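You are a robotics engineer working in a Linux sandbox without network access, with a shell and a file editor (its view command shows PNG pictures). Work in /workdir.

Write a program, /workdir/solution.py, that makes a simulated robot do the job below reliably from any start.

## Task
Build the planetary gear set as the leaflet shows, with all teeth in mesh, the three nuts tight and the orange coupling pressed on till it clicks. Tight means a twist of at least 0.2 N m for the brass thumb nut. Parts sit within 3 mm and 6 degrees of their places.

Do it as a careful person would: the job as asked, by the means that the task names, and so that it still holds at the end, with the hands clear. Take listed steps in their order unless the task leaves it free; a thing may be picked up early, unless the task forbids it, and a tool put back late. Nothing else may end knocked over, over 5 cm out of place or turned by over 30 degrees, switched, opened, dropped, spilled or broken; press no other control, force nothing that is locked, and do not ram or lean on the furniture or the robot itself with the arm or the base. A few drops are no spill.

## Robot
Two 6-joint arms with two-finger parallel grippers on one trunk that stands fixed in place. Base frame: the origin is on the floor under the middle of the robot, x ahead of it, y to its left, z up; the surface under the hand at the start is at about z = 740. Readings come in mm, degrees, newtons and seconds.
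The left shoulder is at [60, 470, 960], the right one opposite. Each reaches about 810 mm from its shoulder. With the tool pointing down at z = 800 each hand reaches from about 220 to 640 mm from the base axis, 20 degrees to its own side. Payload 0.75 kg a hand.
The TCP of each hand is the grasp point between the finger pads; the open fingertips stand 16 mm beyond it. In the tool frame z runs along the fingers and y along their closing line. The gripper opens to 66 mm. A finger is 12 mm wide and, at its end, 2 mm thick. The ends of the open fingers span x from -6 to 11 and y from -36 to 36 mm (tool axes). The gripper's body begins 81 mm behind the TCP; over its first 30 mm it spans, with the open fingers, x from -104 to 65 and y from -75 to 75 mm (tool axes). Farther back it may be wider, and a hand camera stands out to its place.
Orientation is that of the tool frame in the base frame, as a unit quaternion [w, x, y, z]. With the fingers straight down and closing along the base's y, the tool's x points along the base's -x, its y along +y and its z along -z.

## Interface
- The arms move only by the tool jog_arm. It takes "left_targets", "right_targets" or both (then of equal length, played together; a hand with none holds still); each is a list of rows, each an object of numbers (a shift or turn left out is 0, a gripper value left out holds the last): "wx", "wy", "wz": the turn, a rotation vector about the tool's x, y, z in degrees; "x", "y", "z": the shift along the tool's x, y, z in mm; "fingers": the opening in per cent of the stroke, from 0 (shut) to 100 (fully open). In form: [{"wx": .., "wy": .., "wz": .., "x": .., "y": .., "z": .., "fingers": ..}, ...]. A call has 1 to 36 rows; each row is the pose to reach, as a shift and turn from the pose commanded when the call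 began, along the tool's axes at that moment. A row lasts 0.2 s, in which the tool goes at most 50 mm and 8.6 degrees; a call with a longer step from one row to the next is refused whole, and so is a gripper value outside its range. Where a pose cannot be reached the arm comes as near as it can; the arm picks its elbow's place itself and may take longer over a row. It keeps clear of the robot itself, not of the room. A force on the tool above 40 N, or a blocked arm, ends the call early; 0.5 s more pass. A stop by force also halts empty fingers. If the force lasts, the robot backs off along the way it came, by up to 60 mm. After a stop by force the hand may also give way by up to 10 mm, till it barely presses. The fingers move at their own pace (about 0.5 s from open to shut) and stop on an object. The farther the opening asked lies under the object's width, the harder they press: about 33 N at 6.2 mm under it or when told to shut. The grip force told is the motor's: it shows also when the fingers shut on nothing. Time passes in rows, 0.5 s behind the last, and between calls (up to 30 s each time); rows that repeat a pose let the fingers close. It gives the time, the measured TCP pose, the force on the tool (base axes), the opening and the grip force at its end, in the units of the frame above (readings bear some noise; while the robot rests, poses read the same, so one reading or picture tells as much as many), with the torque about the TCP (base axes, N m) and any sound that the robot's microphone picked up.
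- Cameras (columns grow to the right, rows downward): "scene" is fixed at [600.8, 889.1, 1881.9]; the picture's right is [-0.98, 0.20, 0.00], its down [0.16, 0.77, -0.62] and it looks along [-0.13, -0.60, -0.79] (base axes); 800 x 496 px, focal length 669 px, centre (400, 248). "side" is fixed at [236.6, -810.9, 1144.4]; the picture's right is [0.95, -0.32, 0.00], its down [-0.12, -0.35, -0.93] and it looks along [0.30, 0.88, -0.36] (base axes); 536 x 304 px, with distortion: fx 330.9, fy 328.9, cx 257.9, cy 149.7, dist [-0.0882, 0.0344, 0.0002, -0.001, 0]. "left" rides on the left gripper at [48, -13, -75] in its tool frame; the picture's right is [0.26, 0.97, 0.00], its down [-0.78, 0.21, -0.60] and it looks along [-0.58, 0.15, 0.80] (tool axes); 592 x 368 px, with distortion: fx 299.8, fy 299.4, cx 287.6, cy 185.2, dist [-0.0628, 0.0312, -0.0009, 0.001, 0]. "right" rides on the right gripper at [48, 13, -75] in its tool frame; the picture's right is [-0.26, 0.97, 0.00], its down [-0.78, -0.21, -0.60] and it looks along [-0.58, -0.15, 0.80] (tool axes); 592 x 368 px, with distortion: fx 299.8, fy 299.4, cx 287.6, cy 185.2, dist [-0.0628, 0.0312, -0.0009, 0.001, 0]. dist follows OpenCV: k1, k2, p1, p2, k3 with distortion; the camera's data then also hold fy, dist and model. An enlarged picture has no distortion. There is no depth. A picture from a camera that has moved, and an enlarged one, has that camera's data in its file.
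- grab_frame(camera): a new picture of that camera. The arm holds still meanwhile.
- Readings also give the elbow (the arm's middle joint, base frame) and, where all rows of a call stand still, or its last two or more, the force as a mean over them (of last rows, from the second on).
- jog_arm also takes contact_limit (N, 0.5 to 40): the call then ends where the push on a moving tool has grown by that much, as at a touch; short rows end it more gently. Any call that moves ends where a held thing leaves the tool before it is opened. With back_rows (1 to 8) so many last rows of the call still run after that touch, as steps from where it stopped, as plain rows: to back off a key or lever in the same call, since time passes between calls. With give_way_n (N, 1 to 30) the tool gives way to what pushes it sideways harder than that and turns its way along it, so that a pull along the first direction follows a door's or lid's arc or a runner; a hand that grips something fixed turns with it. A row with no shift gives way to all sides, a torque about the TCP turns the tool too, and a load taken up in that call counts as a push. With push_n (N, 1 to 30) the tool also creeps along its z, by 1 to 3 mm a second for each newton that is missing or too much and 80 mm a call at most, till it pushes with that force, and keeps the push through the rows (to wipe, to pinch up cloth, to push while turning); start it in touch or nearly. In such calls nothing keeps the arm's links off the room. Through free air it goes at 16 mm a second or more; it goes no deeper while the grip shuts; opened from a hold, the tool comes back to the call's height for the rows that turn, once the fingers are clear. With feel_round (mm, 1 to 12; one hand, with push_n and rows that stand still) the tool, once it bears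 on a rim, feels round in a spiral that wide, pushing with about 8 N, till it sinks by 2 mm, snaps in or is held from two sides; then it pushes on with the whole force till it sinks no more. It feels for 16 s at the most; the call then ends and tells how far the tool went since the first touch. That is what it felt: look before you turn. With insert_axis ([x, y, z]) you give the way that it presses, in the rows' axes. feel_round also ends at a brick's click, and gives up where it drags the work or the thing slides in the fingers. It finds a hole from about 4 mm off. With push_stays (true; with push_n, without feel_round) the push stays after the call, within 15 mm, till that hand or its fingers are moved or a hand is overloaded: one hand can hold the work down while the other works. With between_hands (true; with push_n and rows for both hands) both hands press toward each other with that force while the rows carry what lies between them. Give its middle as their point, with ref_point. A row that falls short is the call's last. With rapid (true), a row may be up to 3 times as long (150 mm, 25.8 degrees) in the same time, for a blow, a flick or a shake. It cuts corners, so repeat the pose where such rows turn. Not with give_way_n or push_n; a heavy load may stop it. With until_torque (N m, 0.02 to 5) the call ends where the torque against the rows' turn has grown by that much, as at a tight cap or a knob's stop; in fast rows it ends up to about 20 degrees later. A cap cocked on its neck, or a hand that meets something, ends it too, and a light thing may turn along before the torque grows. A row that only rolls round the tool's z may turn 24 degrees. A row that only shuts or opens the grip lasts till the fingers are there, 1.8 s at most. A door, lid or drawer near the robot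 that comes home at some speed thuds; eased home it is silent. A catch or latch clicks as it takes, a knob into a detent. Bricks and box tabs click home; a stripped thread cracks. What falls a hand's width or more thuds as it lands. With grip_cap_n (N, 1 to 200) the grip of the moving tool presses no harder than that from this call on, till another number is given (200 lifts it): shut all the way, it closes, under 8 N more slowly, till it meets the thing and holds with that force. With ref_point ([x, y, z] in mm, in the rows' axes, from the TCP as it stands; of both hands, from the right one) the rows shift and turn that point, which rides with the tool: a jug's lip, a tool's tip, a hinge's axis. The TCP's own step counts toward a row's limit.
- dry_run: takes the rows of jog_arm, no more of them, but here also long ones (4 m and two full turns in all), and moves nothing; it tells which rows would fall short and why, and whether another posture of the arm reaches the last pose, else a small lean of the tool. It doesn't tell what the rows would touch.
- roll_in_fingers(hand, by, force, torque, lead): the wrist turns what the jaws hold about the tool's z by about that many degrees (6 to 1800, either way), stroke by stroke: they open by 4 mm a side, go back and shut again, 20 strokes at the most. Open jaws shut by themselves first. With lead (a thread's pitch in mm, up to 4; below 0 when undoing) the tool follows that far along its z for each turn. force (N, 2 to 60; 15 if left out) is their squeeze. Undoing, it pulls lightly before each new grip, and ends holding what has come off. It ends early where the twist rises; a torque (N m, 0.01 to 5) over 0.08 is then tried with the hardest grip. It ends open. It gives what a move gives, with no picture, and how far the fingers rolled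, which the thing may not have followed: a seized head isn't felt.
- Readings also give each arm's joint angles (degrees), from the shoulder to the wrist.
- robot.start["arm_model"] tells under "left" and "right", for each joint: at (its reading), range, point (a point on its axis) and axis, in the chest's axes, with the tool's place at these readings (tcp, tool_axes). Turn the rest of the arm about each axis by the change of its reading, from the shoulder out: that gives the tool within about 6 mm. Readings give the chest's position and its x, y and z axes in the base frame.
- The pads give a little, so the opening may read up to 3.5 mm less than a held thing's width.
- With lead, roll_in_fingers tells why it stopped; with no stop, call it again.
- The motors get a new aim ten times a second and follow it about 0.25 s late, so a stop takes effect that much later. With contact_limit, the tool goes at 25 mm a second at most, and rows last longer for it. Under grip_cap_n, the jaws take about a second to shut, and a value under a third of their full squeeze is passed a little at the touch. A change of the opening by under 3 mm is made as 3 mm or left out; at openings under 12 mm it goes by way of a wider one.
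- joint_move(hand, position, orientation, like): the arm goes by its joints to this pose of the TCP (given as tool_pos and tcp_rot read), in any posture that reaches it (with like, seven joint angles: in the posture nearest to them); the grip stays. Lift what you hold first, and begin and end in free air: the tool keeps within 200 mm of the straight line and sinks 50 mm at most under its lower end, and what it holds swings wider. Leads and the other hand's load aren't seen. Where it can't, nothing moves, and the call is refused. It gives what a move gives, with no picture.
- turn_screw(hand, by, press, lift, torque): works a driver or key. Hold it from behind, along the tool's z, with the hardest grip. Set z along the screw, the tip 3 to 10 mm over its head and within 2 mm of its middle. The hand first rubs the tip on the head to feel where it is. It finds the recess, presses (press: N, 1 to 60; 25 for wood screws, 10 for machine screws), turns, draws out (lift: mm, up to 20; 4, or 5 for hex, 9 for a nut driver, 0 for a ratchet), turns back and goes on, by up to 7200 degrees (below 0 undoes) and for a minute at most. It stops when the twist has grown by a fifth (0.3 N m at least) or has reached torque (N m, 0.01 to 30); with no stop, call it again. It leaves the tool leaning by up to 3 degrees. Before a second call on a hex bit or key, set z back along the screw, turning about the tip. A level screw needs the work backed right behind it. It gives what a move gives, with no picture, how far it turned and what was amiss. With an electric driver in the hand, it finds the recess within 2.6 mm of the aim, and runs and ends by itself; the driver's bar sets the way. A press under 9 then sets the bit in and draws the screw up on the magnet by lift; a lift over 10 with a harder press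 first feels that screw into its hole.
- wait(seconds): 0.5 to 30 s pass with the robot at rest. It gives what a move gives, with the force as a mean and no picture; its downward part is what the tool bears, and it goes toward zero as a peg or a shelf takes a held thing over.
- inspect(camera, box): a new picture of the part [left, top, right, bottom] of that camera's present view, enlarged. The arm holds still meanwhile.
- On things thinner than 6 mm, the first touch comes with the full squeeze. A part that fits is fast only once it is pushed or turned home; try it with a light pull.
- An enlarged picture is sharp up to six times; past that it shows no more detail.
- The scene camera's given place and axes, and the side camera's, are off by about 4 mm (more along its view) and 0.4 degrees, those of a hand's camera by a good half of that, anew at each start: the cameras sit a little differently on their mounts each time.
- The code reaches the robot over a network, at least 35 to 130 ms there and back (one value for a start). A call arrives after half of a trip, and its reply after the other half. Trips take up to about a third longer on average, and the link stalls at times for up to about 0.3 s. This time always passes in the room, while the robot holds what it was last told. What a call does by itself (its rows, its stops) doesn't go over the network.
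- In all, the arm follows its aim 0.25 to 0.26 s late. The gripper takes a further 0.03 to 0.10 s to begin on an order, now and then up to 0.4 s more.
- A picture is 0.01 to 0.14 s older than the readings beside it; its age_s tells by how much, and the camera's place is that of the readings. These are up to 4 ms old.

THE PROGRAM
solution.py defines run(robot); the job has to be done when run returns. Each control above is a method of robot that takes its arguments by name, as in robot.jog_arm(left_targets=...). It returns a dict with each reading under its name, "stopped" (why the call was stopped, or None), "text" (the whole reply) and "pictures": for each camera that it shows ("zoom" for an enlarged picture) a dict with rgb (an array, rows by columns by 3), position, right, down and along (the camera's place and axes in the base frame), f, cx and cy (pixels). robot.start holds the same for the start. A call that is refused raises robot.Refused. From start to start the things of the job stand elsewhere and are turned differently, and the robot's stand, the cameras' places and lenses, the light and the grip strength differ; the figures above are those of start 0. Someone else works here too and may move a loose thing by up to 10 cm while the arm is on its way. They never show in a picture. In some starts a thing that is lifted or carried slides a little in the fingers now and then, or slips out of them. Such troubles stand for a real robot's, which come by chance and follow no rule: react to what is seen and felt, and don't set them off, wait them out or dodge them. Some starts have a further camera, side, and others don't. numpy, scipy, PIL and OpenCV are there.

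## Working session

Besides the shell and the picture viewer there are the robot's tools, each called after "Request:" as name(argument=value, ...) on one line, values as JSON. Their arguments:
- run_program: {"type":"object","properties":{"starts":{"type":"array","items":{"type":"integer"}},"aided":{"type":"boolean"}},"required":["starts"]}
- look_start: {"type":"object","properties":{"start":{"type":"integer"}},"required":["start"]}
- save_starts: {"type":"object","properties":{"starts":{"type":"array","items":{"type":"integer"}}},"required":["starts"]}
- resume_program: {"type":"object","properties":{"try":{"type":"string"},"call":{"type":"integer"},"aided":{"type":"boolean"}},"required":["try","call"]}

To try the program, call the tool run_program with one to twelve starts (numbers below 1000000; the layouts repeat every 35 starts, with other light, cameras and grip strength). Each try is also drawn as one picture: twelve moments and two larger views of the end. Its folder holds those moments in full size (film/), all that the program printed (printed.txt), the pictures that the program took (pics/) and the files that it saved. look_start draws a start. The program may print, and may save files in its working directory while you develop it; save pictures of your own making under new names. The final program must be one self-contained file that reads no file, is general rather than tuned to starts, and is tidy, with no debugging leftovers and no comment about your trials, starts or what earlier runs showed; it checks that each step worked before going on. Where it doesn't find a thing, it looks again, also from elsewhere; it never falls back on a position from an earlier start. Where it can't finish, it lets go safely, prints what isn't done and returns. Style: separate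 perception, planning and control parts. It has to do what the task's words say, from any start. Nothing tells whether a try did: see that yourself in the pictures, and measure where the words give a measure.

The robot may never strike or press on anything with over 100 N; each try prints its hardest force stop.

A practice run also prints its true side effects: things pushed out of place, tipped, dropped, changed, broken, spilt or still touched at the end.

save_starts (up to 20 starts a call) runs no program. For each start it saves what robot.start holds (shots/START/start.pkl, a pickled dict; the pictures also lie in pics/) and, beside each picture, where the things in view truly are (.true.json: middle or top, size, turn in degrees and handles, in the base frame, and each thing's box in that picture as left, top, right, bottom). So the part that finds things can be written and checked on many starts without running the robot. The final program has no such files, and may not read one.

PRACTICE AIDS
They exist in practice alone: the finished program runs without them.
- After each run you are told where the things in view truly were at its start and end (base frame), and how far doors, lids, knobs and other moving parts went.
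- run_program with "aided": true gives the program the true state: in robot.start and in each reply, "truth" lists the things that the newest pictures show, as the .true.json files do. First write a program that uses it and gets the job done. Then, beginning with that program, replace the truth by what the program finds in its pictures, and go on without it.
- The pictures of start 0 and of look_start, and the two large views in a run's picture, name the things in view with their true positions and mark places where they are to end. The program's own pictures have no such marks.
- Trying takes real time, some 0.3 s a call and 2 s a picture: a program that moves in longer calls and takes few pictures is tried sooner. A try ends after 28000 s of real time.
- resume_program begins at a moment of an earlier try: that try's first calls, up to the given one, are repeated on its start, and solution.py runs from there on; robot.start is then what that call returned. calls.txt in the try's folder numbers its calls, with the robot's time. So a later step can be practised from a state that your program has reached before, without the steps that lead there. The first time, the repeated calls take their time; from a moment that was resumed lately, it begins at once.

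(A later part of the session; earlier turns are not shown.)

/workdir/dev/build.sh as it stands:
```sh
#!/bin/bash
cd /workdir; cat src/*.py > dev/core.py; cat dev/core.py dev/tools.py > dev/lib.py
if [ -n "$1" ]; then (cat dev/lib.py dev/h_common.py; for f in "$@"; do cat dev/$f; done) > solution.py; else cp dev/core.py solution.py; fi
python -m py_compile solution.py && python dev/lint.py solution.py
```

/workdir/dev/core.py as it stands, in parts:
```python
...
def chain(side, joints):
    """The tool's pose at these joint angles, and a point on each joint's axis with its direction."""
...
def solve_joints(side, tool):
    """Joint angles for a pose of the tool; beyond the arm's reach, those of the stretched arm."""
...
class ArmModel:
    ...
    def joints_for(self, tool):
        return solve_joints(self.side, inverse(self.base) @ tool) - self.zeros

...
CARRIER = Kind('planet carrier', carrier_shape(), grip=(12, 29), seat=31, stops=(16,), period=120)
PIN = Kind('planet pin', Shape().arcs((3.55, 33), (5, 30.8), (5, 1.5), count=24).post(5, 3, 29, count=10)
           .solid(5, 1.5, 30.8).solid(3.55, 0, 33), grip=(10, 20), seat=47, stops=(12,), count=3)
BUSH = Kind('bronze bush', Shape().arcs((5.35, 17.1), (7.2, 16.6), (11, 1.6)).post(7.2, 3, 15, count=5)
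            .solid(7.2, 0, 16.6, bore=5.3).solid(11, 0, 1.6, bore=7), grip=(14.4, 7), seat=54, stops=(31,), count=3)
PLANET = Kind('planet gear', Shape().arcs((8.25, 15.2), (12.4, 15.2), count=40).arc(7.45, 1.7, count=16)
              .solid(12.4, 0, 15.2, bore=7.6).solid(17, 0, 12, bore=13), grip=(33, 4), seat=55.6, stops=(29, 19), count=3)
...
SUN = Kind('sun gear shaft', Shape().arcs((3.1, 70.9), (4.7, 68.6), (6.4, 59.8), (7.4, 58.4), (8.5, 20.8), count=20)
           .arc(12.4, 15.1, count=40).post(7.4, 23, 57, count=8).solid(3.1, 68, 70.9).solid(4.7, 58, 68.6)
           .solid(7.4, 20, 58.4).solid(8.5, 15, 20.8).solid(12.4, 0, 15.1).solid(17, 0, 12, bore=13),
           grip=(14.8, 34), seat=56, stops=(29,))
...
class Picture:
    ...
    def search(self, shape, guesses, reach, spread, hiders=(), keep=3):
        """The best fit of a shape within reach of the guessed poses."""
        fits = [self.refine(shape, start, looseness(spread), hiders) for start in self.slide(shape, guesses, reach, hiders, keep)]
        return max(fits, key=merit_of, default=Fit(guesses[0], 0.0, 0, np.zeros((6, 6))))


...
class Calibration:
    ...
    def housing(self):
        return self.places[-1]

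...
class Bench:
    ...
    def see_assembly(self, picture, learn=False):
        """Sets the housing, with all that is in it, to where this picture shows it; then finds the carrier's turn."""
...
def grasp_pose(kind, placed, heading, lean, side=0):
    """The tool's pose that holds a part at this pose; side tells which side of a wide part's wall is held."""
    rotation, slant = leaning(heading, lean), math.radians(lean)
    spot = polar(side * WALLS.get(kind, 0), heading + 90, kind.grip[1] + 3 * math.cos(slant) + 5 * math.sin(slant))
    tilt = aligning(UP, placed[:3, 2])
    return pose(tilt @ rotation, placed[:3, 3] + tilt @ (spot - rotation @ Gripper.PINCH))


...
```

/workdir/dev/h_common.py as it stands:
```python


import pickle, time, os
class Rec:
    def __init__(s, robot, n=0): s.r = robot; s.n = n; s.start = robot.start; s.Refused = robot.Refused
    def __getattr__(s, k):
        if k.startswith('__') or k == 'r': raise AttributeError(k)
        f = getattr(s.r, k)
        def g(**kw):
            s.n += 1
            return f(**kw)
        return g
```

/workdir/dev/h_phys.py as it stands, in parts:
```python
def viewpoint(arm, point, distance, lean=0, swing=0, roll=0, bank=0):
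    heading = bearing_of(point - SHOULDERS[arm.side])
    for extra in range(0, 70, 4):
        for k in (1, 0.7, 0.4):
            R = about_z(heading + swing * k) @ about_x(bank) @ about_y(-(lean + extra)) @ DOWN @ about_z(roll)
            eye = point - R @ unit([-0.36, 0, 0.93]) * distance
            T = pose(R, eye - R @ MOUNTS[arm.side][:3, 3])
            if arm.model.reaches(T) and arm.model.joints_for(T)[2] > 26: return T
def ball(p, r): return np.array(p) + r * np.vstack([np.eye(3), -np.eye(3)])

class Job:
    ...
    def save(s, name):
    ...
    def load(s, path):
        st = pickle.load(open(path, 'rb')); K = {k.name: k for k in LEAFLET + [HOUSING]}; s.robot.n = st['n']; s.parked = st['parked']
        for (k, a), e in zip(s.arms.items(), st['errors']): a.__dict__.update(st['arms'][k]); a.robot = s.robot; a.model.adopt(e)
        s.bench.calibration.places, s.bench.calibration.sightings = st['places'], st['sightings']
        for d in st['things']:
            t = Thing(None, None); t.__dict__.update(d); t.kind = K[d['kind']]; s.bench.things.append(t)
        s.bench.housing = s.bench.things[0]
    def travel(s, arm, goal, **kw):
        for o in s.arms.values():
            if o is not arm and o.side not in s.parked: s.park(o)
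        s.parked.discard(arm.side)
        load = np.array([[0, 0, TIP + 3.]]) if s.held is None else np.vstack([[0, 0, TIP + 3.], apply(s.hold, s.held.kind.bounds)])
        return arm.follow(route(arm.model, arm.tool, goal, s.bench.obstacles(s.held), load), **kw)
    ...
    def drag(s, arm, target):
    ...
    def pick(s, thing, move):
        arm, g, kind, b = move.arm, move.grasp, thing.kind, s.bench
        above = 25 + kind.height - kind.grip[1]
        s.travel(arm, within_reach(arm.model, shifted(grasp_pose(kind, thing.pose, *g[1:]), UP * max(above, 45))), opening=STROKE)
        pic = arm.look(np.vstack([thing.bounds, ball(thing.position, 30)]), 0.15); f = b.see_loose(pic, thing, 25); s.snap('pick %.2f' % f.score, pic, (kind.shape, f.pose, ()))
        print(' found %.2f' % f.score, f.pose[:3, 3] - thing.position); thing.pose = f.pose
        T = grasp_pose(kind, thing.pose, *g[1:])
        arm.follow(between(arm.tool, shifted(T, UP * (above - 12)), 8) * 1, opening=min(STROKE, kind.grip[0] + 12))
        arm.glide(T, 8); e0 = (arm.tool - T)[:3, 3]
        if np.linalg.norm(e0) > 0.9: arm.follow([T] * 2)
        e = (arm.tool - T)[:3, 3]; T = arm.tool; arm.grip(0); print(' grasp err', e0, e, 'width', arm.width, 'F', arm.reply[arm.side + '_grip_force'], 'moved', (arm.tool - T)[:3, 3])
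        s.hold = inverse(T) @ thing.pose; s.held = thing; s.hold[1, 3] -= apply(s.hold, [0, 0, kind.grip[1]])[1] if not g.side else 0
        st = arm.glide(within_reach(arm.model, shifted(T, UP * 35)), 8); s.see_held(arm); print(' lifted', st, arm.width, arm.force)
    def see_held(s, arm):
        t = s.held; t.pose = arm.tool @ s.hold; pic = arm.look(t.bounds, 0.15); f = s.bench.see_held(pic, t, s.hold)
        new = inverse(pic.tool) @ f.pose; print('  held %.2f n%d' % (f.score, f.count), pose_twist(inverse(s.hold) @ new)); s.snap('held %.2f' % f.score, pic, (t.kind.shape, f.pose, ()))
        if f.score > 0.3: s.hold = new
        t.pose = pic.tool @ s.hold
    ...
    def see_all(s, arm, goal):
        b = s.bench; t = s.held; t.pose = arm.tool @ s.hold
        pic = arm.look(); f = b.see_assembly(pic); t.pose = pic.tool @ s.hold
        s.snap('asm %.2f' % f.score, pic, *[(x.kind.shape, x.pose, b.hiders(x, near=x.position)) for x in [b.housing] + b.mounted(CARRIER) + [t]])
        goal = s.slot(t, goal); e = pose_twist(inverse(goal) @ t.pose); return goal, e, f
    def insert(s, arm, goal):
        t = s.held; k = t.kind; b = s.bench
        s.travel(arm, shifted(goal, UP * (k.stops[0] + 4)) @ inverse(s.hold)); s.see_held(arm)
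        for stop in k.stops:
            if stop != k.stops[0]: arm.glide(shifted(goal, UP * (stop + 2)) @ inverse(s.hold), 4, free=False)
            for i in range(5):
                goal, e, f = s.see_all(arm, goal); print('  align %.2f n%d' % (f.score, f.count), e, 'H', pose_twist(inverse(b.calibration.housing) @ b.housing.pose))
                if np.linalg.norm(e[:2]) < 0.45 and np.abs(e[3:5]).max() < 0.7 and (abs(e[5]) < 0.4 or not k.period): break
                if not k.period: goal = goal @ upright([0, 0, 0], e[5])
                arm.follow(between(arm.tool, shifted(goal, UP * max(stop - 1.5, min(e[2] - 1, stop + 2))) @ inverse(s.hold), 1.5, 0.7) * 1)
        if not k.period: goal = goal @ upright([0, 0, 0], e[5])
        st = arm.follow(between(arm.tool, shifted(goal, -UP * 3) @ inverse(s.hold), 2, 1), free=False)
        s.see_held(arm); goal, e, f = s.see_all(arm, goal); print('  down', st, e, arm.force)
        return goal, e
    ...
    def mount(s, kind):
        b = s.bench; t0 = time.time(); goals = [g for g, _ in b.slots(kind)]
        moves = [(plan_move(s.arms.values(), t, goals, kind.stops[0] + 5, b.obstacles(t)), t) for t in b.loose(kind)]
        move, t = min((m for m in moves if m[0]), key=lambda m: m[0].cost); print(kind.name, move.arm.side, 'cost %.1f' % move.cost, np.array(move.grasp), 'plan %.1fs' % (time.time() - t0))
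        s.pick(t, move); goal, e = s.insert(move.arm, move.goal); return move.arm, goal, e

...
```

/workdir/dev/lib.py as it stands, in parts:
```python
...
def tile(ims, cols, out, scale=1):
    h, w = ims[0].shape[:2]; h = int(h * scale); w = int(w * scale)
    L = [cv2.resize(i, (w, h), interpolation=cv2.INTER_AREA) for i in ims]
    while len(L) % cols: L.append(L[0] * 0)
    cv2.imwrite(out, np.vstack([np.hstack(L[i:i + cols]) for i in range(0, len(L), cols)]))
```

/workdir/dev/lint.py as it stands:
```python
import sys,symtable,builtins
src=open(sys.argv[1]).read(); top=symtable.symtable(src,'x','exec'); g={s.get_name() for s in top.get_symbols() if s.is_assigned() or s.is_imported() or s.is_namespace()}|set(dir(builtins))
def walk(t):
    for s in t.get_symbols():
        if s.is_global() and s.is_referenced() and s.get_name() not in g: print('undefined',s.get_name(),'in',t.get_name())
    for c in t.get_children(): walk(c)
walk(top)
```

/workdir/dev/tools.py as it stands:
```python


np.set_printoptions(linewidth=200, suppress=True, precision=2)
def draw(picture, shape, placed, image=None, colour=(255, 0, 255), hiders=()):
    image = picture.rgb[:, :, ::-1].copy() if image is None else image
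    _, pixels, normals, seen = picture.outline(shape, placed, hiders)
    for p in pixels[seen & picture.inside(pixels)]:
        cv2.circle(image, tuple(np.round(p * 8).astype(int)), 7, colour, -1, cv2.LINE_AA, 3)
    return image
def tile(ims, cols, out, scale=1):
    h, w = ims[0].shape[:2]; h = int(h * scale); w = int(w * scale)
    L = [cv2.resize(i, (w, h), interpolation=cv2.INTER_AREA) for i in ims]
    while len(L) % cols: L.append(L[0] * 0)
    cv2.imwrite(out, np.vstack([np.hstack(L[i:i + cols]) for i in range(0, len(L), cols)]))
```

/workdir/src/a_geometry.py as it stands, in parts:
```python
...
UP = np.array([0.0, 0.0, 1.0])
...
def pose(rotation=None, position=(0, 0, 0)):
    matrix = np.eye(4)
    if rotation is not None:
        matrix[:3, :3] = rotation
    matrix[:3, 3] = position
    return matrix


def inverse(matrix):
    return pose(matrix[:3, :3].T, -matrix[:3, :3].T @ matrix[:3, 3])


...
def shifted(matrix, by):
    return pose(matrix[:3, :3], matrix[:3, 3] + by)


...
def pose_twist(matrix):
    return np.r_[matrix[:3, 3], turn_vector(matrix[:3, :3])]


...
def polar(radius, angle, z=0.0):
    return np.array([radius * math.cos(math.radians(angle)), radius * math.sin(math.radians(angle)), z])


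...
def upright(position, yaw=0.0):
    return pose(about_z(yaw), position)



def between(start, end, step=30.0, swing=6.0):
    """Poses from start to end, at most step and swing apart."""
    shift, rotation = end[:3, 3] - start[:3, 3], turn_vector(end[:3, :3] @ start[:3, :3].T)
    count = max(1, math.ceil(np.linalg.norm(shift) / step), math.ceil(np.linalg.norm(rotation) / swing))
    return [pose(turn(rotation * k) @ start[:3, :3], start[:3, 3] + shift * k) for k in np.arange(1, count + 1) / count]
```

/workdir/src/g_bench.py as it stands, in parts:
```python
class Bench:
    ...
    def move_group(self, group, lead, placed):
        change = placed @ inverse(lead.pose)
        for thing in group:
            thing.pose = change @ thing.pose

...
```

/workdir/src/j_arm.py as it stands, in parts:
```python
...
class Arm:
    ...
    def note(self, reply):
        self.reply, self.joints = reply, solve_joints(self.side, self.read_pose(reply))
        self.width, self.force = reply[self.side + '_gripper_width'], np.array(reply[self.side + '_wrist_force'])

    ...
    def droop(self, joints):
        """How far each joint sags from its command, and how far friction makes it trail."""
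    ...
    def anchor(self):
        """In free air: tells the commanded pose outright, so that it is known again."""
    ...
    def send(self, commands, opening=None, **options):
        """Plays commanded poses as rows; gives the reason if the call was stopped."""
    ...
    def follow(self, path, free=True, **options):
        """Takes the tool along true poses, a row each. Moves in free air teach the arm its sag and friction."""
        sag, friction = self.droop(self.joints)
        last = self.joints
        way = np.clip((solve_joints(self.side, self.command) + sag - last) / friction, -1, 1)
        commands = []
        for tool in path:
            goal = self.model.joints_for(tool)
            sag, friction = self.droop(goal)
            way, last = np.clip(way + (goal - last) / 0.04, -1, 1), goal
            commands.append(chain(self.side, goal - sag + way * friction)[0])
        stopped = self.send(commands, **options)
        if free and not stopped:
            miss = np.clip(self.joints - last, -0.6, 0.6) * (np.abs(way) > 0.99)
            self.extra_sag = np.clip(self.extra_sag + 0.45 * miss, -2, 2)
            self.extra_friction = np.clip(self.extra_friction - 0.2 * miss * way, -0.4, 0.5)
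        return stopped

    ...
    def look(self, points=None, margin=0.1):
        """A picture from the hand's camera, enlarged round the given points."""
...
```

```bash
cd /workdir; cat runs/015_start0/printed.txt | cut -c1-190 | head -90
```

```text
saved cal call 29 t 64.7
drag Grasp(cost=np.float64(1.028208944122149), heading=np.float64(29.665439119511788), lean=0, side=1) pull 126.97680598224122
err [-0.35 -1.13  1.74]
None 9.3 [-5.   5.4  6.5]
0 done 0.0 [-2.06  1.93  0.45] [-1.76 -1.74  0.06] [ 25.3 -24.5  -6.7] [0. 0. 0. 0. 0. 0.] None
1 done 2.8 [-7.57  6.58  0.48] [-1.02 -0.88  0.28] [ 24.2 -24.6  -6.6] [ 0.13 -0.3   0.61  0.06  1.18  0.14] None
2 done 9.8 [-12.43  10.86   0.69] [-0.67 -0.44  0.62] [-7.9  7.8 -1.5] [ 0.3  -0.51  1.09  0.15  1.72  0.45] stopped in row 2 (left hand): the force on the tool passed its limit at 40 N (the
3 done 16.2 [-13.58  12.55   1.08] [-1.64 -1.44  0.52] [ 24.1 -25.  -12.5] [0. 0. 0. 0. 0. 0.] None
4 done 18.2 [-18.16  17.44   1.08] [-1.38 -1.01  0.24] [ 22.6 -23.1 -14.9] [ 0.29 -0.39  0.87  0.13  0.82  0.55] None
5 done 24.9 [-23.65  23.45   1.36] [-0.57 -0.47  0.34] [-9.9  8.  -1.8] [ 0.56 -0.41  1.05  0.34  1.68  0.86] stopped in row 2 (left hand): the force on the tool passed its limit at 40 N (th
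6 done 33.0 [-23.93  24.09   1.54] [-1.72 -1.74  0.38] [ 21.4 -21.8 -12.2] [0. 0. 0. 0. 0. 0.] None
7 done 33.6 [-28.17  29.01   1.95] [-1.28 -1.04  0.12] [ 19.4 -21.  -13. ] [ 0.44 -0.34  0.83  0.04  0.98  0.65] None
8 done 40.1 [-33.52  36.14   2.46] [-0.85 -0.33 -0.23] [ 19.9 -22.8  -9.6] [ 0.8  -0.32  1.04  0.2   1.74  1.01] None
9 done 49.0 [-39.64  43.89   2.89] [-0.87 -0.29 -0.44] [ 19.1 -23.8 -10.4] [ 1.1  -0.31  1.34  0.47  1.92  1.03] None
10 done 58.9 [-44.78  52.2    3.2 ] [-0.48 -0.52 -0.6 ] [ 17.9 -24.2 -16.1] [ 1.39 -0.17  1.46  0.79  2.14  0.9 ] None
11 done 68.6 [-50.9   61.03   3.54] [-0.48 -0.59 -0.78] [ 19.8 -22.7  -7.4] [ 1.74 -0.06  1.69  0.79  2.23  0.89] None
12 done 79.4 [-52.73  64.4    3.51] [-0.58 -0.12 -0.9 ] [ 20.3 -25.9  -8.7] [2.06 0.18 1.73 0.77 2.42 0.75] None
housing 0.7827762169846941 [431.73 105.72 740.  ] -92.2373723256801
housing 0.7733610899623452 [431.51 105.69 740.  ] -92.25136531503206
saved drag call 54 t 99.8
large bearing left cost 5.1 [  0.38 -46.88   6.     0.  ] plan 0.3s
 found 0.89 [-7.04 -6.6   0.3 ]
 grasp err [-0.4  -0.95  0.01] [-0.58  0.2  -0.98] width 40.6 F 33.3 moved [ 0.34 -0.11  0.07]
  held 0.87 n168 [-0.38 -0.22 -0.14 -0.03  0.12 -0.01]
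 lifted None 40.6 [ 1.9  0.1 -6.7]
  held 0.88 n168 [ 0.01  0.02  0.02  0.07 -0.06 -0.01]
  align 0.75 n171 [-1.21 -1.36 15.93 -0.1   0.19 -0.21] H [ 0.1  -0.06  0.14  0.02  0.03 -0.04]
  align 0.76 n160 [-0.52  0.08 12.54 -0.21  0.01 -0.  ] H [ 0.16  0.02  0.04 -0.01  0.02 -0.07]
  align 0.76 n155 [ 0.5   1.5  10.54  0.23 -0.23  0.01] H [ 0.02 -0.12  0.2  -0.06  0.01 -0.07]
  align 0.75 n153 [-0.12 -0.47  9.32 -0.02  0.2   0.14] H [-0.01  0.02 -0.01 -0.02  0.02 -0.06]
  align 0.73 n156 [-0.19 -0.11  9.21  0.23 -0.07  0.07] H [ 0.03 -0.09  0.21 -0.01  0.03 -0.06]
  held 0.87 n162 [-0.11  0.07  0.12  0.15  0.18  0.  ]
  down None [-0.19  0.23  1.21  0.29  0.24 -0.18] [-4.9  4.1  8.3]
  seated 0.91 [-0.26  0.21  0.58  0.12 -0.1  -0.18] z 30.580239229958693
saved large_bearing call 82 t 128.8
planet carrier left cost 0.2 [ 0.16 27.4   0.    0.  ] plan 0.0s
 found 0.15 [31.79 -3.14  0.01]
 grasp err [ 1.05 -0.48  0.8 ] [ 0.87 -0.38  0.61] width 0.0 F 26.0 moved [-0.1 -0.  -0.1]
  held 0.09 n123 [ 0.01 -0.01  0.6   0.18  0.43  0.04]
 lifted None 0.0 [ 1.7  1.2 -5.4]
  held 0.28 n123 [ 0.36 -0.69 -0.7   0.03 -0.16  1.12]
  align 0.78 n161 [-0.71  1.22 19.7   0.04  0.07 -0.19] H [ 0.49  0.15  0.14  0.04 -0.01 -0.22]
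  align 0.76 n160 [-1.24  0.25 17.3   0.04 -0.02  0.13] H [ 0.27  0.07 -0.03  0.03 -0.01 -0.16]
  align 0.80 n160 [-0.08 -0.83 16.53 -0.3   0.14  0.14] H [ 0.1   0.01  0.15  0.   -0.02 -0.21]
  align 0.79 n160 [ 0.76  0.47 15.96  0.06 -0.04  0.07] H [ 0.2   0.14  0.11  0.01 -0.02 -0.21]
  align 0.77 n160 [-0.37 -0.79 14.53  0.16 -0.09  0.08] H [ 0.11  0.03 -0.03  0.04 -0.01 -0.21]
  held 0.28 n124 [-0.61 -0.44 -0.8  -1.46  0.18 -0.43]
  down None [-1.45 -0.25 -1.73 -0.37  0.11  0.12] [-0.8  1.   3.1]
  seated 0.30 [ 0.21  0.08 11.67 -0.74  0.82 -0.32] z 42.67463997960351
saved planet_carrier call 111 t 163.2
planet pin left cost 2.0 [  0.   -31.19   6.     0.  ] plan 0.7s
 found 0.75 [-6.3  -7.16  0.16]
 grasp err [-0.38 -0.9   0.78] [-0.78  0.49 -2.  ] width 8.6 F 33.1 moved [-0.09  0.21 -0.1 ]
  held 0.82 n49 [-0.4  -0.29  0.15 -0.22 -0.43 -0.03]
 lifted None 8.6 [ 2.2 -1.8 -6.3]
  held 0.73 n51 [-0.14  0.07  0.27  0.09 -0.1  -0.01]
  align 0.77 n179 [ 0.93 -1.59 17.56 -0.02 -0.02  0.12] H [ 0.31 -0.1   0.18  0.04 -0.   -0.08]
  align 0.74 n175 [ 0.7  -1.61 14.51 -0.24 -0.15  0.09] H [ 0.21 -0.12  0.26  0.1   0.03 -0.18]
  align 0.56 n169 [-1.06  0.74 11.82  0.22 -0.02  0.42] H [ 0.45 -0.86 -0.26  0.02  0.02 -0.56]
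  align 0.26 n152 [-0.47 -1.57 11.72 -0.1  -0.25  0.21] H [ 0.  0.  0.  0.  0. -0.]
  align 0.24 n126 [-0.14 -0.21 11.05  0.11 -0.09 -0.07] H [ 0.  0.  0.  0.  0. -0.]
  held 0.79 n30 [ 1.75 -1.82 -1.32 -2.76 -1.22  0.15]
  down None [ 1.62 -2.16 -4.89 -2.41 -1.18  0.42] [-2.2  1.8  3.2]
  seated 0.25 [-0.16 -1.46 10.66 -1.34 -1.76  0.  ] z 89.76323606359756
saved planet_pin call 139 t 192.7
```

```bash
cd /workdir; sed -n '52,57p' runs/015_start0/calls.txt | cut -c1-150; cat > dev/r2.py <<'EOF'
def run(robot):
    j = Job(Rec(robot)); j.load('/workdir/runs/015_start0/drag.pkl'); a = j.arms['left']; b = j.bench
    T = grasp_pose(PIN, shifted(b.housing.pose, UP * 75), -45, 0); j.travel(a, T); a.tracked = False; a.anchor()
    qc = solve_joints('left', a.command); rng = np.random.default_rng(1); d = np.ones(6); log = []; q0 = qc.copy()
    h = a.droop(qc)[1]
    for i in range(90):
        flip = (rng.random(6) < 0.1) | ((qc - q0) * d > h + 0.5)
        d[flip] *= -1; qc = qc + d * rng.uniform(0.02, 0.12, 6) + flip * d * h * rng.uniform(0.6, 2.0, 6)
        a.send([chain('left', qc)[0]]); qr = a.joints; t = a.reply['t']; out = []
        for k in range(2 if i % 5 == 0 else 1):
            if k: a.note(j.robot.wait(seconds=3))
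            pic = a.look(); f = b.see_assembly(pic); true = b.calibration.housing @ inverse(f.pose) @ pic.tool
            out.append((pic.joints, a.model.joints_for(true), true))
        log.append((qc.copy(), qr, t, out))
    pickle.dump(log, open('log.pkl', 'wb'))
EOF
dev/build.sh h_phys.py r2.py
```

```text
52 96.4 s inspect
53 99.8 s jog_arm
54 99.9 s inspect
55 104.5 s jog_arm
56 104.6 s inspect
57 106.1 s jog_arm
```

Request:
resume_program(try="015_start0", call=54)

```text
start 0: the program crashed; ended at 100 s after 0 calls; force stops 2, the hardest at 40 N; side effects: none; picture: runs/016_start0/film.png
truly, at the start (base frame, mm): gear housing middle [489.0, 44.0, 790.0], turned -92.0 degrees; large bearing middle [431.0, 230.0, 746.0], turned -111.0 degrees; planet carrier middle [472.0, 442.0, 762.0], turned 176.0 degrees; planet pin middle [543.0, 169.0, 756.0], turned -72.0 degrees; bronze bush middle [491.0, 276.0, 749.0], turned 170.0 degrees; planet gear middle [297.0, 392.0, 748.0], turned -13.0 degrees; planet pin middle [671.0, 353.0, 756.0], turned -100.0 degrees; bronze bush middle [373.0, 359.0, 749.0], turned -44.0 degrees; planet gear middle [324.0, -14.0, 748.0], turned -109.0 degrees; planet pin middle [438.0, 351.0, 756.0], turned 20.0 degrees; bronze bush middle [477.0, 369.0, 749.0], turned 54.0 degrees; planet gear middle [404.0, 308.0, 748.0], turned 176.0 degrees; ring gear middle [522.0, -142.0, 749.0], turned 6.0 degrees; sun gear shaft middle [278.0, 331.0, 775.0], turned 134.0 degrees; carrier top middle [599.0, -301.0, 745.0], turned 168.0 degrees; housing cover middle [318.0, -160.0, 756.0], turned -86.0 degrees
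truly, at the end (base frame, mm): gear housing middle [437.0, 108.0, 790.0], turned -92.0 degrees; large bearing middle [431.0, 230.0, 746.0], turned -111.0 degrees; planet carrier middle [472.0, 442.0, 762.0], turned 176.0 degrees; planet pin middle [543.0, 169.0, 756.0], turned -72.0 degrees; bronze bush middle [491.0, 276.0, 749.0], turned 170.0 degrees; planet gear middle [297.0, 392.0, 748.0], turned -13.0 degrees; planet pin middle [671.0, 353.0, 756.0], turned -100.0 degrees; bronze bush middle [373.0, 359.0, 749.0], turned -44.0 degrees; planet gear middle [324.0, -14.0, 748.0], turned -109.0 degrees; planet pin middle [438.0, 351.0, 756.0], turned 20.0 degrees; bronze bush middle [477.0, 369.0, 749.0], turned 54.0 degrees; planet gear middle [404.0, 308.0, 748.0], turned 176.0 degrees; ring gear middle [522.0, -142.0, 749.0], turned 6.0 degrees; sun gear shaft middle [278.0, 331.0, 775.0], turned 134.0 degrees; carrier top middle [599.0, -301.0, 745.0], turned 168.0 degrees; housing cover middle [318.0, -160.0, 756.0], turned -86.0 degrees
Traceback (most recent call last):
  File "solution.py", line 1167, in run
    j = Job(Rec(robot)); j.load('/workdir/runs/015_start0/drag.pkl'); a = j.arms['left']; b = j.bench
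  File "solution.py", line 1026, in __init__
    s.robot = robot; s.arms = {k: Arm(robot, k) for k in ('left', 'right')}; s.bench = Bench([a.model for a in s.arms.values()]); s.k = 0
                                  ~~~^^^^^^^^^^
  File "solution.py", line 877, in __init__
    start = robot.start['pictures'][side]
            ~~~~~~~~~~~~~~~~~~~~~~~^^^^^^
KeyError: 'left'
```

```bash
cd /workdir/dev; ls ../runs | tail -1; cat > plot.py <<'EOF'
import numpy as np,cv2
def plot(series,w=560,h=300,title=''):
    im=np.full((h,w,3),255,np.uint8); X=np.concatenate([s[0] for s in series]); Y=np.concatenate([s[1] for s in series])
    x0,x1,y0,y1=X.min(),X.max(),Y.min(),Y.max()
    P=lambda x,y:np.stack([10+(x-x0)/(x1-x0+1e-9)*(w-20),h-10-(y-y0)/(y1-y0+1e-9)*(h-30)],1).astype(np.int32)
    for x,y,c,line in series:
        p=P(np.array(x),np.array(y))
        if line: cv2.polylines(im,[p],False,c,1,cv2.LINE_AA)
        for q in p: cv2.circle(im,tuple(map(int,q)),2,c,-1)
    cv2.putText(im,f'{title} x {x0:.2f}..{x1:.2f} y {y0:.2f}..{y1:.2f}',(4,14),0,0.5,(0,0,0)); return im
EOF
cat > t.py <<'EOF'
from lib import *; from plot import plot; import pickle,glob
L=pickle.load(open(sorted(glob.glob('../runs/016*'))[0]+'/log.pkl','rb'))
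qc=np.array([l[0] for l in L]); qr=np.array([l[1] for l in L]); qp=np.array([l[3][0][0] for l in L]); qt=np.array([l[3][0][1] for l in L])
np.set_printoptions(precision=3); print('read-pic',(qr-qp).std(0),'pic-true',(qp-qt).std(0),'read-true',(qr-qt).std(0))
print('creep3s',np.array([l[3][1][1]-l[3][0][1] for l in L if len(l[3])>1]).std(0))
tile([plot([(qc[:,k]-qc[0,k],qt[:,k]-qc[0,k],(255,0,0),1),(qc[:,k]-qc[0,k],qp[:,k]-qc[0,k],(0,0,255),0)],title=str(k)) for k in range(6)],3,'../v/a.png')
EOF
python t.py
```

```text
016_start0Traceback (most recent call last):
  File "/workdir/dev/t.py", line 2, in <module>
    L=pickle.load(open(sorted(glob.glob('../runs/016*'))[0]+'/log.pkl','rb'))
                  ~~~~^^^^^^^^^^^^^^^^^^^^^^^^^^^^^^^^^^^^^^^^^^^^^^^^^^^^^^
FileNotFoundError: [Errno 2] No such file or directory: '../runs/016_start0/log.pkl'
```

View /workdir/v/a.png

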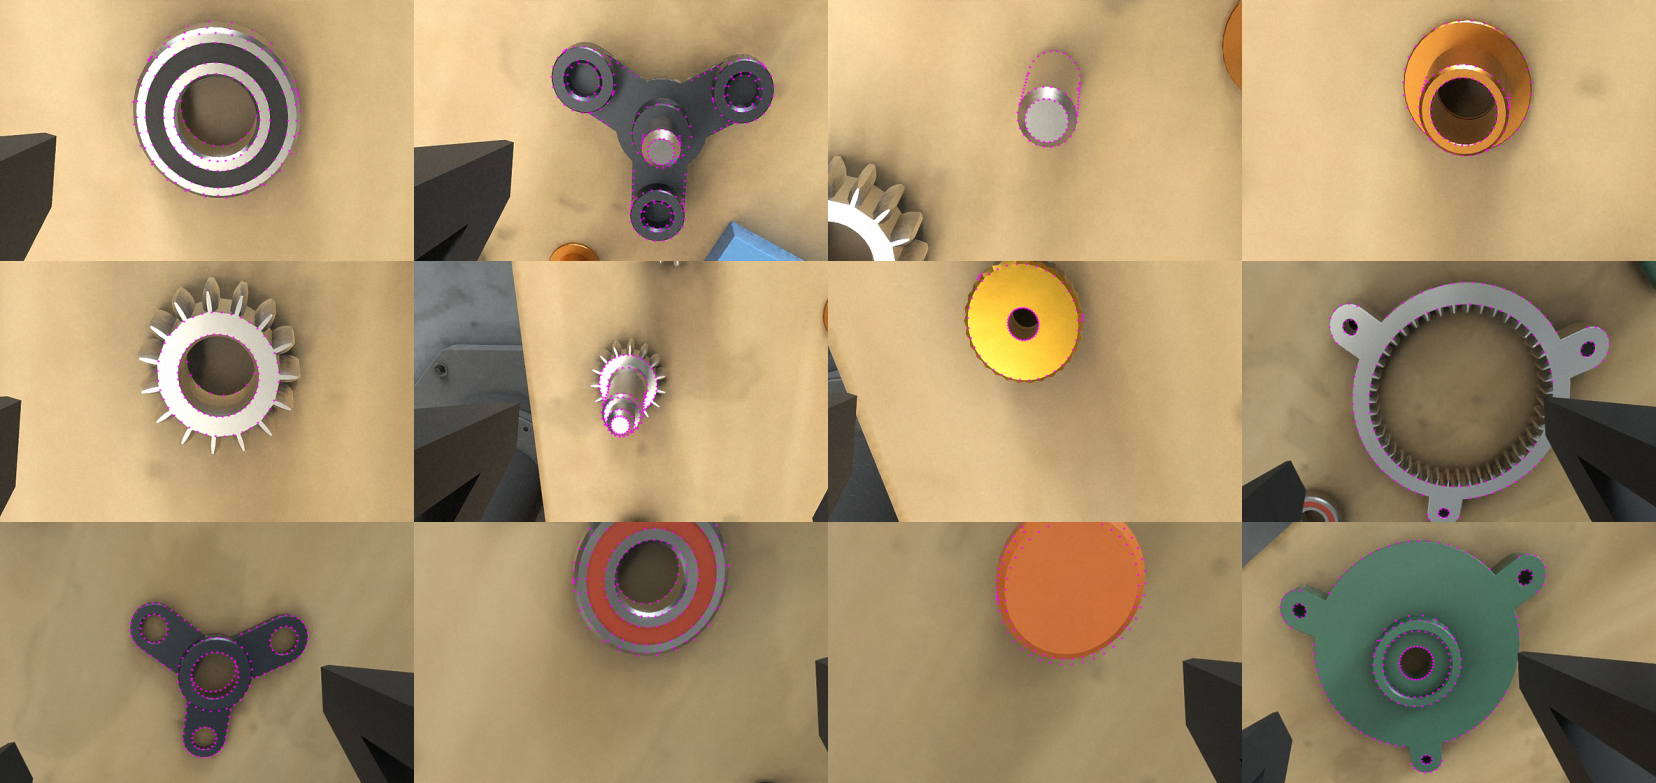

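```bash
cd /workdir; python - <<'EOF'
s=open('dev/h_common.py').read()
s=s.replace("s.start = robot.start;","s.start = robot.start if 'left' in robot.start.get('pictures', {}) and 'right' in robot.start['pictures'] else pickle.load(open('/workdir/shots/0/start.pkl', 'rb'));")
open('dev/h_common.py','w').write(s)
EOF
dev/build.sh h_phys.py r2.py; sed -i 's/016/017/' dev/t.py
```

```text
(no output)
```

Request:
resume_program(try="015_start0", call=54)

```text
start 0: the program crashed; ended at 145 s after 58 calls; force stops 0; side effects: none; picture: runs/017_start0/film.png
truly, at the start (base frame, mm): gear housing middle [489.0, 44.0, 790.0], turned -92.0 degrees; large bearing middle [431.0, 230.0, 746.0], turned -111.0 degrees; planet carrier middle [472.0, 442.0, 762.0], turned 176.0 degrees; planet pin middle [543.0, 169.0, 756.0], turned -72.0 degrees; bronze bush middle [491.0, 276.0, 749.0], turned 170.0 degrees; planet gear middle [297.0, 392.0, 748.0], turned -13.0 degrees; planet pin middle [671.0, 353.0, 756.0], turned -100.0 degrees; bronze bush middle [373.0, 359.0, 749.0], turned -44.0 degrees; planet gear middle [324.0, -14.0, 748.0], turned -109.0 degrees; planet pin middle [438.0, 351.0, 756.0], turned 20.0 degrees; bronze bush middle [477.0, 369.0, 749.0], turned 54.0 degrees; planet gear middle [404.0, 308.0, 748.0], turned 176.0 degrees; ring gear middle [522.0, -142.0, 749.0], turned 6.0 degrees; sun gear shaft middle [278.0, 331.0, 775.0], turned 134.0 degrees; carrier top middle [599.0, -301.0, 745.0], turned 168.0 degrees; housing cover middle [318.0, -160.0, 756.0], turned -86.0 degrees
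truly, at the end (base frame, mm): gear housing middle [437.0, 108.0, 790.0], turned -92.0 degrees; large bearing middle [431.0, 230.0, 746.0], turned -111.0 degrees; planet carrier middle [472.0, 442.0, 762.0], turned 176.0 degrees; planet pin middle [543.0, 169.0, 756.0], turned -72.0 degrees; bronze bush middle [491.0, 276.0, 749.0], turned 170.0 degrees; planet gear middle [297.0, 392.0, 748.0], turned -13.0 degrees; planet pin middle [671.0, 353.0, 756.0], turned -100.0 degrees; bronze bush middle [373.0, 359.0, 749.0], turned -44.0 degrees; planet gear middle [324.0, -14.0, 748.0], turned -109.0 degrees; planet pin middle [438.0, 351.0, 756.0], turned 20.0 degrees; bronze bush middle [477.0, 369.0, 749.0], turned 54.0 degrees; planet gear middle [404.0, 308.0, 748.0], turned 176.0 degrees; ring gear middle [522.0, -142.0, 749.0], turned 6.0 degrees; sun gear shaft middle [278.0, 331.0, 775.0], turned 134.0 degrees; carrier top middle [599.0, -301.0, 745.0], turned 168.0 degrees; housing cover middle [318.0, -160.0, 756.0], turned -86.0 degrees
Traceback (most recent call last):
  File "solution.py", line 1177, in run
    pic = a.look(); f = b.see_assembly(pic); true = b.calibration.housing @ inverse(f.pose) @ pic.tool
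                        ~~~~~~~~~~~~~~^^^^^
  File "solution.py", line 722, in see_assembly
    fit = self.fit_group(picture, fixed, self.housing, None, (1, 1, 0.7, 0.15, 0.15, 0.4), (2.5, 1.5, 0.8, 0.5, 0.3))
  File "solution.py", line 716, in fit_group
    return picture.refine(shape, lead.pose, looseness(spread), hiders, prior, reaches)
           ~~~~~~~~~~~~~~^^^^^^^^^^^^^^^^^^^^^^^^^^^^^^^^^^^^^^^^^^^^^^^^^^^^^^^^^^^^^
  File "solution.py", line 589, in refine
    drift, step = pose_twist(inverse(prior) @ placed), np.zeros(6)
                  ~~~~~~~~~~^^^^^^^^^^^^^^^^^^^^^^^^^
  File "solution.py", line 71, in pose_twist
    return np.r_[matrix[:3, 3], turn_vector(matrix[:3, :3])]
                                ~~~~~~~~~~~^^^^^^^^^^^^^^^^
  File "solution.py", line 30, in turn_vector
    return Rotation.from_matrix(matrix).as_rotvec(degrees=True)
           ~~~~~~~~~~~~~~~~~~~~^^^^^^^^
  File "scipy/spatial/transform/_rotation.pyx", line 1143, in scipy.spatial.transform._rotation.Rotation.from_matrix
ValueError: Non-positive determinant (left-handed or null coordinate frame) in rotation matrix 0: [[ 0. -0. -0.]
 [-0.  0.  0.]
 [-0.  0.  0.]].
```

```bash
cd /workdir/dev; rm ../v/a.png; python t.py
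```

```text
Traceback (most recent call last):
  File "/workdir/dev/t.py", line 2, in <module>
    L=pickle.load(open(sorted(glob.glob('../runs/017*'))[0]+'/log.pkl','rb'))
                  ~~~~^^^^^^^^^^^^^^^^^^^^^^^^^^^^^^^^^^^^^^^^^^^^^^^^^^^^^^
FileNotFoundError: [Errno 2] No such file or directory: '../runs/017_start0/log.pkl'
```

View /workdir/v/a.png

```text
The path /workdir/v/a.png does not exist. Please provide a valid path.
```

```bash
cd /workdir; sed -i 's/        change = placed @ inverse(lead.pose)/        change = twist_pose(pose_twist(placed @ inverse(lead.pose)))/' src/g_bench.py; dev/build.sh h_phys.py r2.py; sed -i 's/017/018/' dev/t.py
```

```text
(no output)
```

Request:
resume_program(try="015_start0", call=54)

```text
start 0: the program ran to its end; ended at 260 s after 218 calls; force stops 0; side effects: none; picture: runs/018_start0/film.png
truly, at the start (base frame, mm): gear housing middle [489.0, 44.0, 790.0], turned -92.0 degrees; large bearing middle [431.0, 230.0, 746.0], turned -111.0 degrees; planet carrier middle [472.0, 442.0, 762.0], turned 176.0 degrees; planet pin middle [543.0, 169.0, 756.0], turned -72.0 degrees; bronze bush middle [491.0, 276.0, 749.0], turned 170.0 degrees; planet gear middle [297.0, 392.0, 748.0], turned -13.0 degrees; planet pin middle [671.0, 353.0, 756.0], turned -100.0 degrees; bronze bush middle [373.0, 359.0, 749.0], turned -44.0 degrees; planet gear middle [324.0, -14.0, 748.0], turned -109.0 degrees; planet pin middle [438.0, 351.0, 756.0], turned 20.0 degrees; bronze bush middle [477.0, 369.0, 749.0], turned 54.0 degrees; planet gear middle [404.0, 308.0, 748.0], turned 176.0 degrees; ring gear middle [522.0, -142.0, 749.0], turned 6.0 degrees; sun gear shaft middle [278.0, 331.0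, 775.0], turned 134.0 degrees; carrier top middle [599.0, -301.0, 745.0], turned 168.0 degrees; housing cover middle [318.0, -160.0, 756.0], turned -86.0 degrees
truly, at the end (base frame, mm): gear housing middle [437.0, 108.0, 790.0], turned -92.0 degrees; large bearing middle [431.0, 230.0, 746.0], turned -111.0 degrees; planet carrier middle [472.0, 442.0, 762.0], turned 176.0 degrees; planet pin middle [543.0, 169.0, 756.0], turned -72.0 degrees; bronze bush middle [491.0, 276.0, 749.0], turned 170.0 degrees; planet gear middle [297.0, 392.0, 748.0], turned -13.0 degrees; planet pin middle [671.0, 353.0, 756.0], turned -100.0 degrees; bronze bush middle [373.0, 359.0, 749.0], turned -44.0 degrees; planet gear middle [324.0, -14.0, 748.0], turned -109.0 degrees; planet pin middle [438.0, 351.0, 756.0], turned 20.0 degrees; bronze bush middle [477.0, 369.0, 749.0], turned 54.0 degrees; planet gear middle [404.0, 308.0, 748.0], turned 176.0 degrees; ring gear middle [522.0, -142.0, 749.0], turned 6.0 degrees; sun gear shaft middle [278.0, 331.0, 775.0], turned 134.0 degrees; carrier top middle [599.0, -301.0, 745.0], turned 168.0 degrees; housing cover middle [318.0, -160.0, 756.0], turned -86.0 degrees
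```

```bash
cd /workdir/dev; python t.py
```

```text
read-pic [0.025 0.046 0.08  0.052 0.082 0.072] pic-true [0.017 0.026 0.045 0.013 0.031 0.022] read-true [0.024 0.042 0.076 0.055 0.083 0.073]
creep3s [0.039 0.066 0.066 0.036 0.114 0.113]
```

View /workdir/v/a.png

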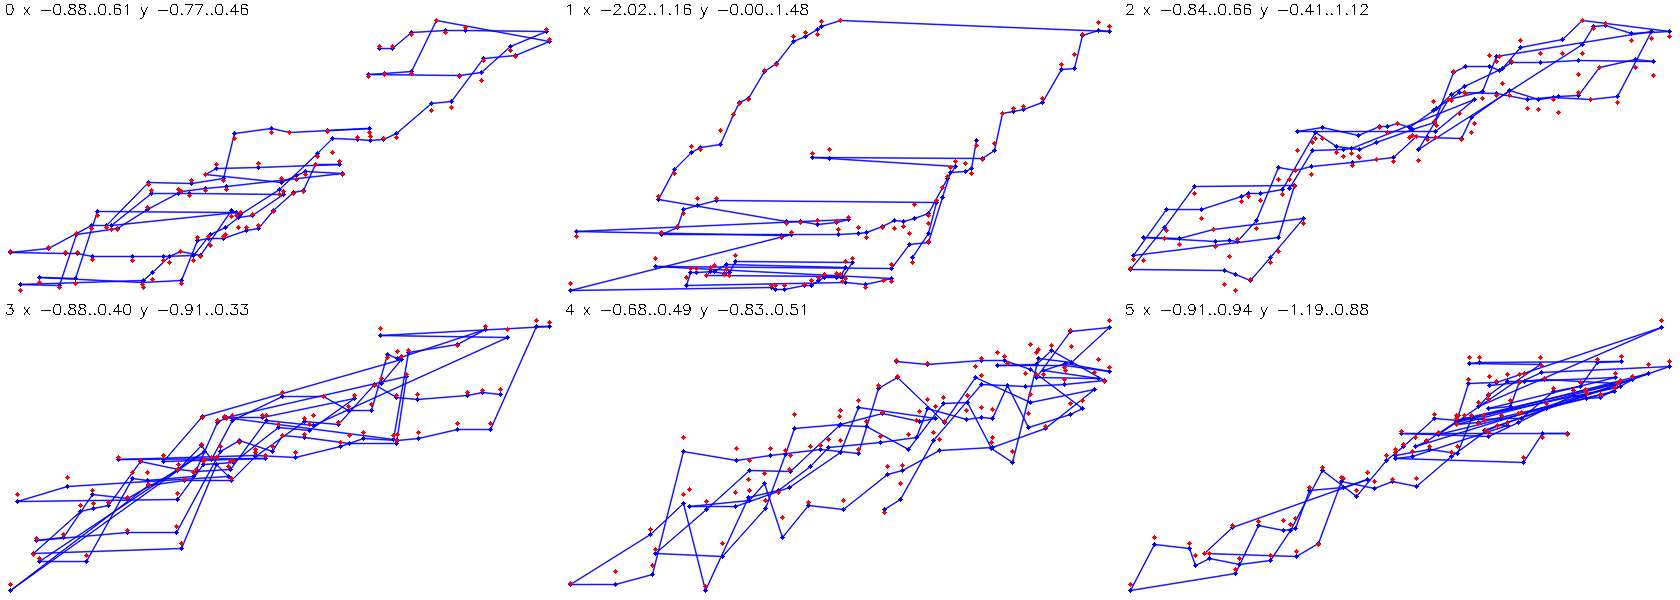

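```bash
cd /workdir; python - <<'EOF'
s=open('src/j_arm.py').read()
s=s.replace("0.45 * miss","0.25 * miss").replace("0.2 * miss * way","0.08 * miss * way")
open('src/j_arm.py','w').write(s)
s=open('dev/h_phys.py').read()
s=s.replace("""        print(' found %.2f' % f.score, f.pose[:3, 3] - thing.position); thing.pose = f.pose
""","""        print(' found %.2f' % f.score, f.pose[:3, 3] - thing.position)
        if f.score < 0.5:
            s.travel(arm, viewpoint(arm, thing.position, 300)); pic = arm.look(ball(thing.position, 140), 0)
            f = pic.search(kind.shape, [upright(thing.position, y) for y in range(0, kind.period or 1, 4)], 120, b.ON_TABLE, keep=8); print(' refound %.2f' % f.score, f.pose[:3, 3]); thing.pose = f.pose
            return False
        thing.pose = f.pose
""")
s=s.replace("print(' lifted', st, arm.width, arm.force)","print(' lifted', st, arm.width, arm.force); return True")
s=s.replace("        s.pick(t, move); goal","        if not s.pick(t, move): return s.mount(kind)\n        goal")
s=s.replace("np.linalg.norm(e[:2]) < 0.45 and np.abs(e[3:5]).max() < 0.7 and (abs(e[5]) < 0.4","np.linalg.norm(e[:2]) < 0.7 + 0.07 * i and np.abs(e[3:5]).max() < 0.8 and (abs(e[5]) < 0.6")
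s=s.replace("print('  align %.2f n%d' % (f.score, f.count), e, 'H', pose_twist(inverse(b.calibration.housing) @ b.housing.pose))","print('  align %.2f' % f.score, e)")
s=s.replace("""        return goal, e
    def release""","""        for amp in (1.5, 3.0):
            if e[2] < 2: break
            if not k.period: goal = goal @ upright([0, 0, 0], e[5])
            tw = 8 if k is SUN else 0
            path = [goal @ upright(polar(amp * min(1, i / 3, (20 - i) / 3), i * 45, max(e[2] - 9, -4)), tw * math.sin(i * math.pi / 5)) @ inverse(s.hold) for i in range(1, 21)]
            st = arm.follow(path + between(path[-1], shifted(goal, -UP * 4) @ inverse(s.hold), 2, 1), free=False)
            s.see_held(arm); goal, e, f = s.see_all(arm, goal); print('  wiggled', st, e, arm.force)
        return goal, e
    def release""")
s=s.replace("        if np.linalg.norm(e0) > 0.9: arm.follow([T] * 2)\n","        if np.linalg.norm(e0) > 1.6: arm.follow([T] * 2)\n")
open('dev/h_phys.py','w').write(s)
EOF
cat > dev/r2.py <<'EOF'
def run(robot):
    j = Job(Rec(robot)); j.load('/workdir/runs/015_start0/large_bearing.pkl')
    for i, k in enumerate((CARRIER, PIN, PIN, PIN, BUSH, BUSH, BUSH, PLANET, PLANET, PLANET)):
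        arm, goal, e = j.mount(k); j.release(arm, goal); j.save(f's{i}')
EOF
dev/build.sh h_phys.py r2.py
```

```text
(no output)
```

Request:
resume_program(try="015_start0", call=82)

```text
start 0: the program ran to its end; ended at 435 s after 256 calls; force stops 0; side effects: none; picture: runs/019_start0/film.png
truly, at the start (base frame, mm): gear housing middle [489.0, 44.0, 790.0], turned -92.0 degrees; large bearing middle [431.0, 230.0, 746.0], turned -111.0 degrees; planet carrier middle [472.0, 442.0, 762.0], turned 176.0 degrees; planet pin middle [543.0, 169.0, 756.0], turned -72.0 degrees; bronze bush middle [491.0, 276.0, 749.0], turned 170.0 degrees; planet gear middle [297.0, 392.0, 748.0], turned -13.0 degrees; planet pin middle [671.0, 353.0, 756.0], turned -100.0 degrees; bronze bush middle [373.0, 359.0, 749.0], turned -44.0 degrees; planet gear middle [324.0, -14.0, 748.0], turned -109.0 degrees; planet pin middle [438.0, 351.0, 756.0], turned 20.0 degrees; bronze bush middle [477.0, 369.0, 749.0], turned 54.0 degrees; planet gear middle [404.0, 308.0, 748.0], turned 176.0 degrees; ring gear middle [522.0, -142.0, 749.0], turned 6.0 degrees; sun gear shaft middle [278.0, 331.0, 775.0], turned 134.0 degrees; carrier top middle [599.0, -301.0, 745.0], turned 168.0 degrees; housing cover middle [318.0, -160.0, 756.0], turned -86.0 degrees
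truly, at the end (base frame, mm): gear housing middle [437.0, 108.0, 790.0], turned -92.0 degrees; large bearing middle [437.0, 104.0, 776.0], turned -107.0 degrees; planet carrier middle [437.0, 112.0, 793.0], turned 92.0 degrees; planet pin middle [463.0, 90.0, 802.0], turned -77.0 degrees; bronze bush middle [436.0, 134.0, 803.0], turned 135.0 degrees; planet gear middle [413.0, 89.0, 804.0], turned 1.0 degrees; planet pin middle [412.0, 89.0, 803.0], turned -147.0 degrees; bronze bush middle [412.0, 89.0, 803.0], turned -88.0 degrees; planet gear middle [436.0, 134.0, 804.0], turned -74.0 degrees; planet pin middle [436.0, 134.0, 802.0], turned -12.0 degrees; planet gear middle [463.0, 90.0, 804.0], turned 157.0 degrees; ring gear middle [522.0, -142.0, 749.0], turned 6.0 degrees; sun gear shaft middle [278.0, 331.0, 775.0], turned 134.0 degrees; carrier top middle [599.0, -301.0, 745.0], turned 168.0 degrees; housing cover middle [318.0, -160.0, 756.0], turned -86.0 degrees; small bearing middle [514.0, -257.0, 745.0], turned 87.0 degrees
 [-0.03 -0.37  0.27] width 32.3 F 32.9 moved [-0.17  0.02 -0.39]
  held 0.78 n87 [-0.36 -0.28  0.51 -0.05  0.16  0.  ]
 lifted None 32.3 [ 2.  -0.9 -6.8]
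  held 0.78 n87 [-0.08  0.02  0.04  0.02  0.18 -0.  ]
  align 0.72 [-1.44 -1.2  32.35 -0.08 -0.05  0.05]
  align 0.73 [-0.83 -0.44 29.17  0.07  0.24 -0.02]
  align 0.72 [-0.01  0.22 29.16  0.25  0.05 -0.16]
  align 0.72 [-0.37  0.4  20.46  0.26  0.27  0.08]
  held 0.81 n77 [ 0.07  0.06 -0.15  0.5   0.74 -0.  ]
  down None [ 0.13 -0.23  0.27  0.49  0.54 -0.  ] [ 2.9 -2.2  9.8]
  seated 0.86 [-0.3  -0.29  0.9  -0.01  0.35  0.  ] z 56.50331419719623
saved s7 call 274 t 367.4
planet gear left cost 0.6 [  0.21 -90.9    0.     0.  ] plan 0.2s
 found 0.89 [-8.15 -4.    0.16]
 grasp err [-0.7   0.75 -0.06] [-0.7   0.75 -0.06] width 32.3 F 32.8 moved [ 0.53 -0.24 -0.24]
  held 0.81 n86 [-0.46  0.53  0.45  0.29  0.51 -0.02]
 lifted None 32.3 [ 0.9 -2.4 -6.5]
  held 0.80 n86 [-0.03  0.02  0.04  0.04  0.05 -0.  ]
  align 0.74 [ 0.37  0.84 32.51  0.33  0.01  0.38]
  align 0.72 [-0.42 -0.31 28.64  0.06 -0.08  0.06]
  align 0.74 [-0.34 -0.95 21.33 -0.16  0.01 -0.12]
  align 0.75 [-0.49 -0.74 20.13 -0.06 -0.01 -0.01]
  align 0.73 [-0.32 -1.1  19.31 -0.15  0.01 -0.01]
  align 0.73 [-0.33 -0.96 19.03 -0.13  0.01  0.  ]
  align 0.72 [-0.16  0.53 16.87 -0.    0.07 -0.02]
  held 0.83 n77 [ 0.09 -0.29 -0.25 -0.51 -0.17  0.  ]
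  down None [ 0.06 -0.44  0.33 -0.63 -0.26 -0.09] [-8.5  7.7  8.7]
  seated 0.88 [-0.13 -0.13  0.97  0.34 -0.12 -0.  ] z 56.56929869882288
saved s8 call 305 t 399.9
planet gear left cost 1.3 [  0.67 -16.83   0.     0.  ] plan 0.1s
 found 0.85 [-5.53 -4.13  0.03]
 grasp err [ 0.72 -1.11 -0.13] [ 0.72 -1.11 -0.13] width 32.3 F 33.4 moved [-0.2   0.09 -0.2 ]
  held 0.82 n86 [-0.19 -0.46  0.53 -0.22  0.45  0.03]
 lifted None 32.3 [ 0.7  0.  -8.8]
  held 0.85 n86 [-0.02 -0.01  0.01 -0.01  0.11  0.  ]
  align 0.79 [-1.14  0.14 33.79  0.04  0.01  0.1 ]
  align 0.78 [-0.97  0.23 32.31  0.05  0.01 -0.18]
  align 0.78 [ 0.32 -1.86 31.56 -0.58 -0.3  -0.08]
  align 0.80 [-0.11 -0.07 31.41 -0.11 -0.18 -0.05]
  align 0.76 [-0.7   0.56 21.06 -0.11 -0.09 -0.05]
  align 0.77 [-0.77  0.69 19.9   0.15  0.04 -0.05]
  align 0.75 [-0.93 -0.3  18.82  0.08  0.22  0.17]
  align 0.75 [-0.33  0.39 16.77 -0.05  0.16  0.07]
  held 0.87 n80 [ 0.33  0.02 -0.22  0.07 -0.66 -0.01]
  down None [ 0.86  0.15  0.33 -0.   -0.84  0.01] [ 2.9 -1.8 10.6]
  seated 0.86 [0.15 0.36 1.15 0.05 0.82 0.  ] z 56.72929967151481
saved s9 call 338 t 435.1
```

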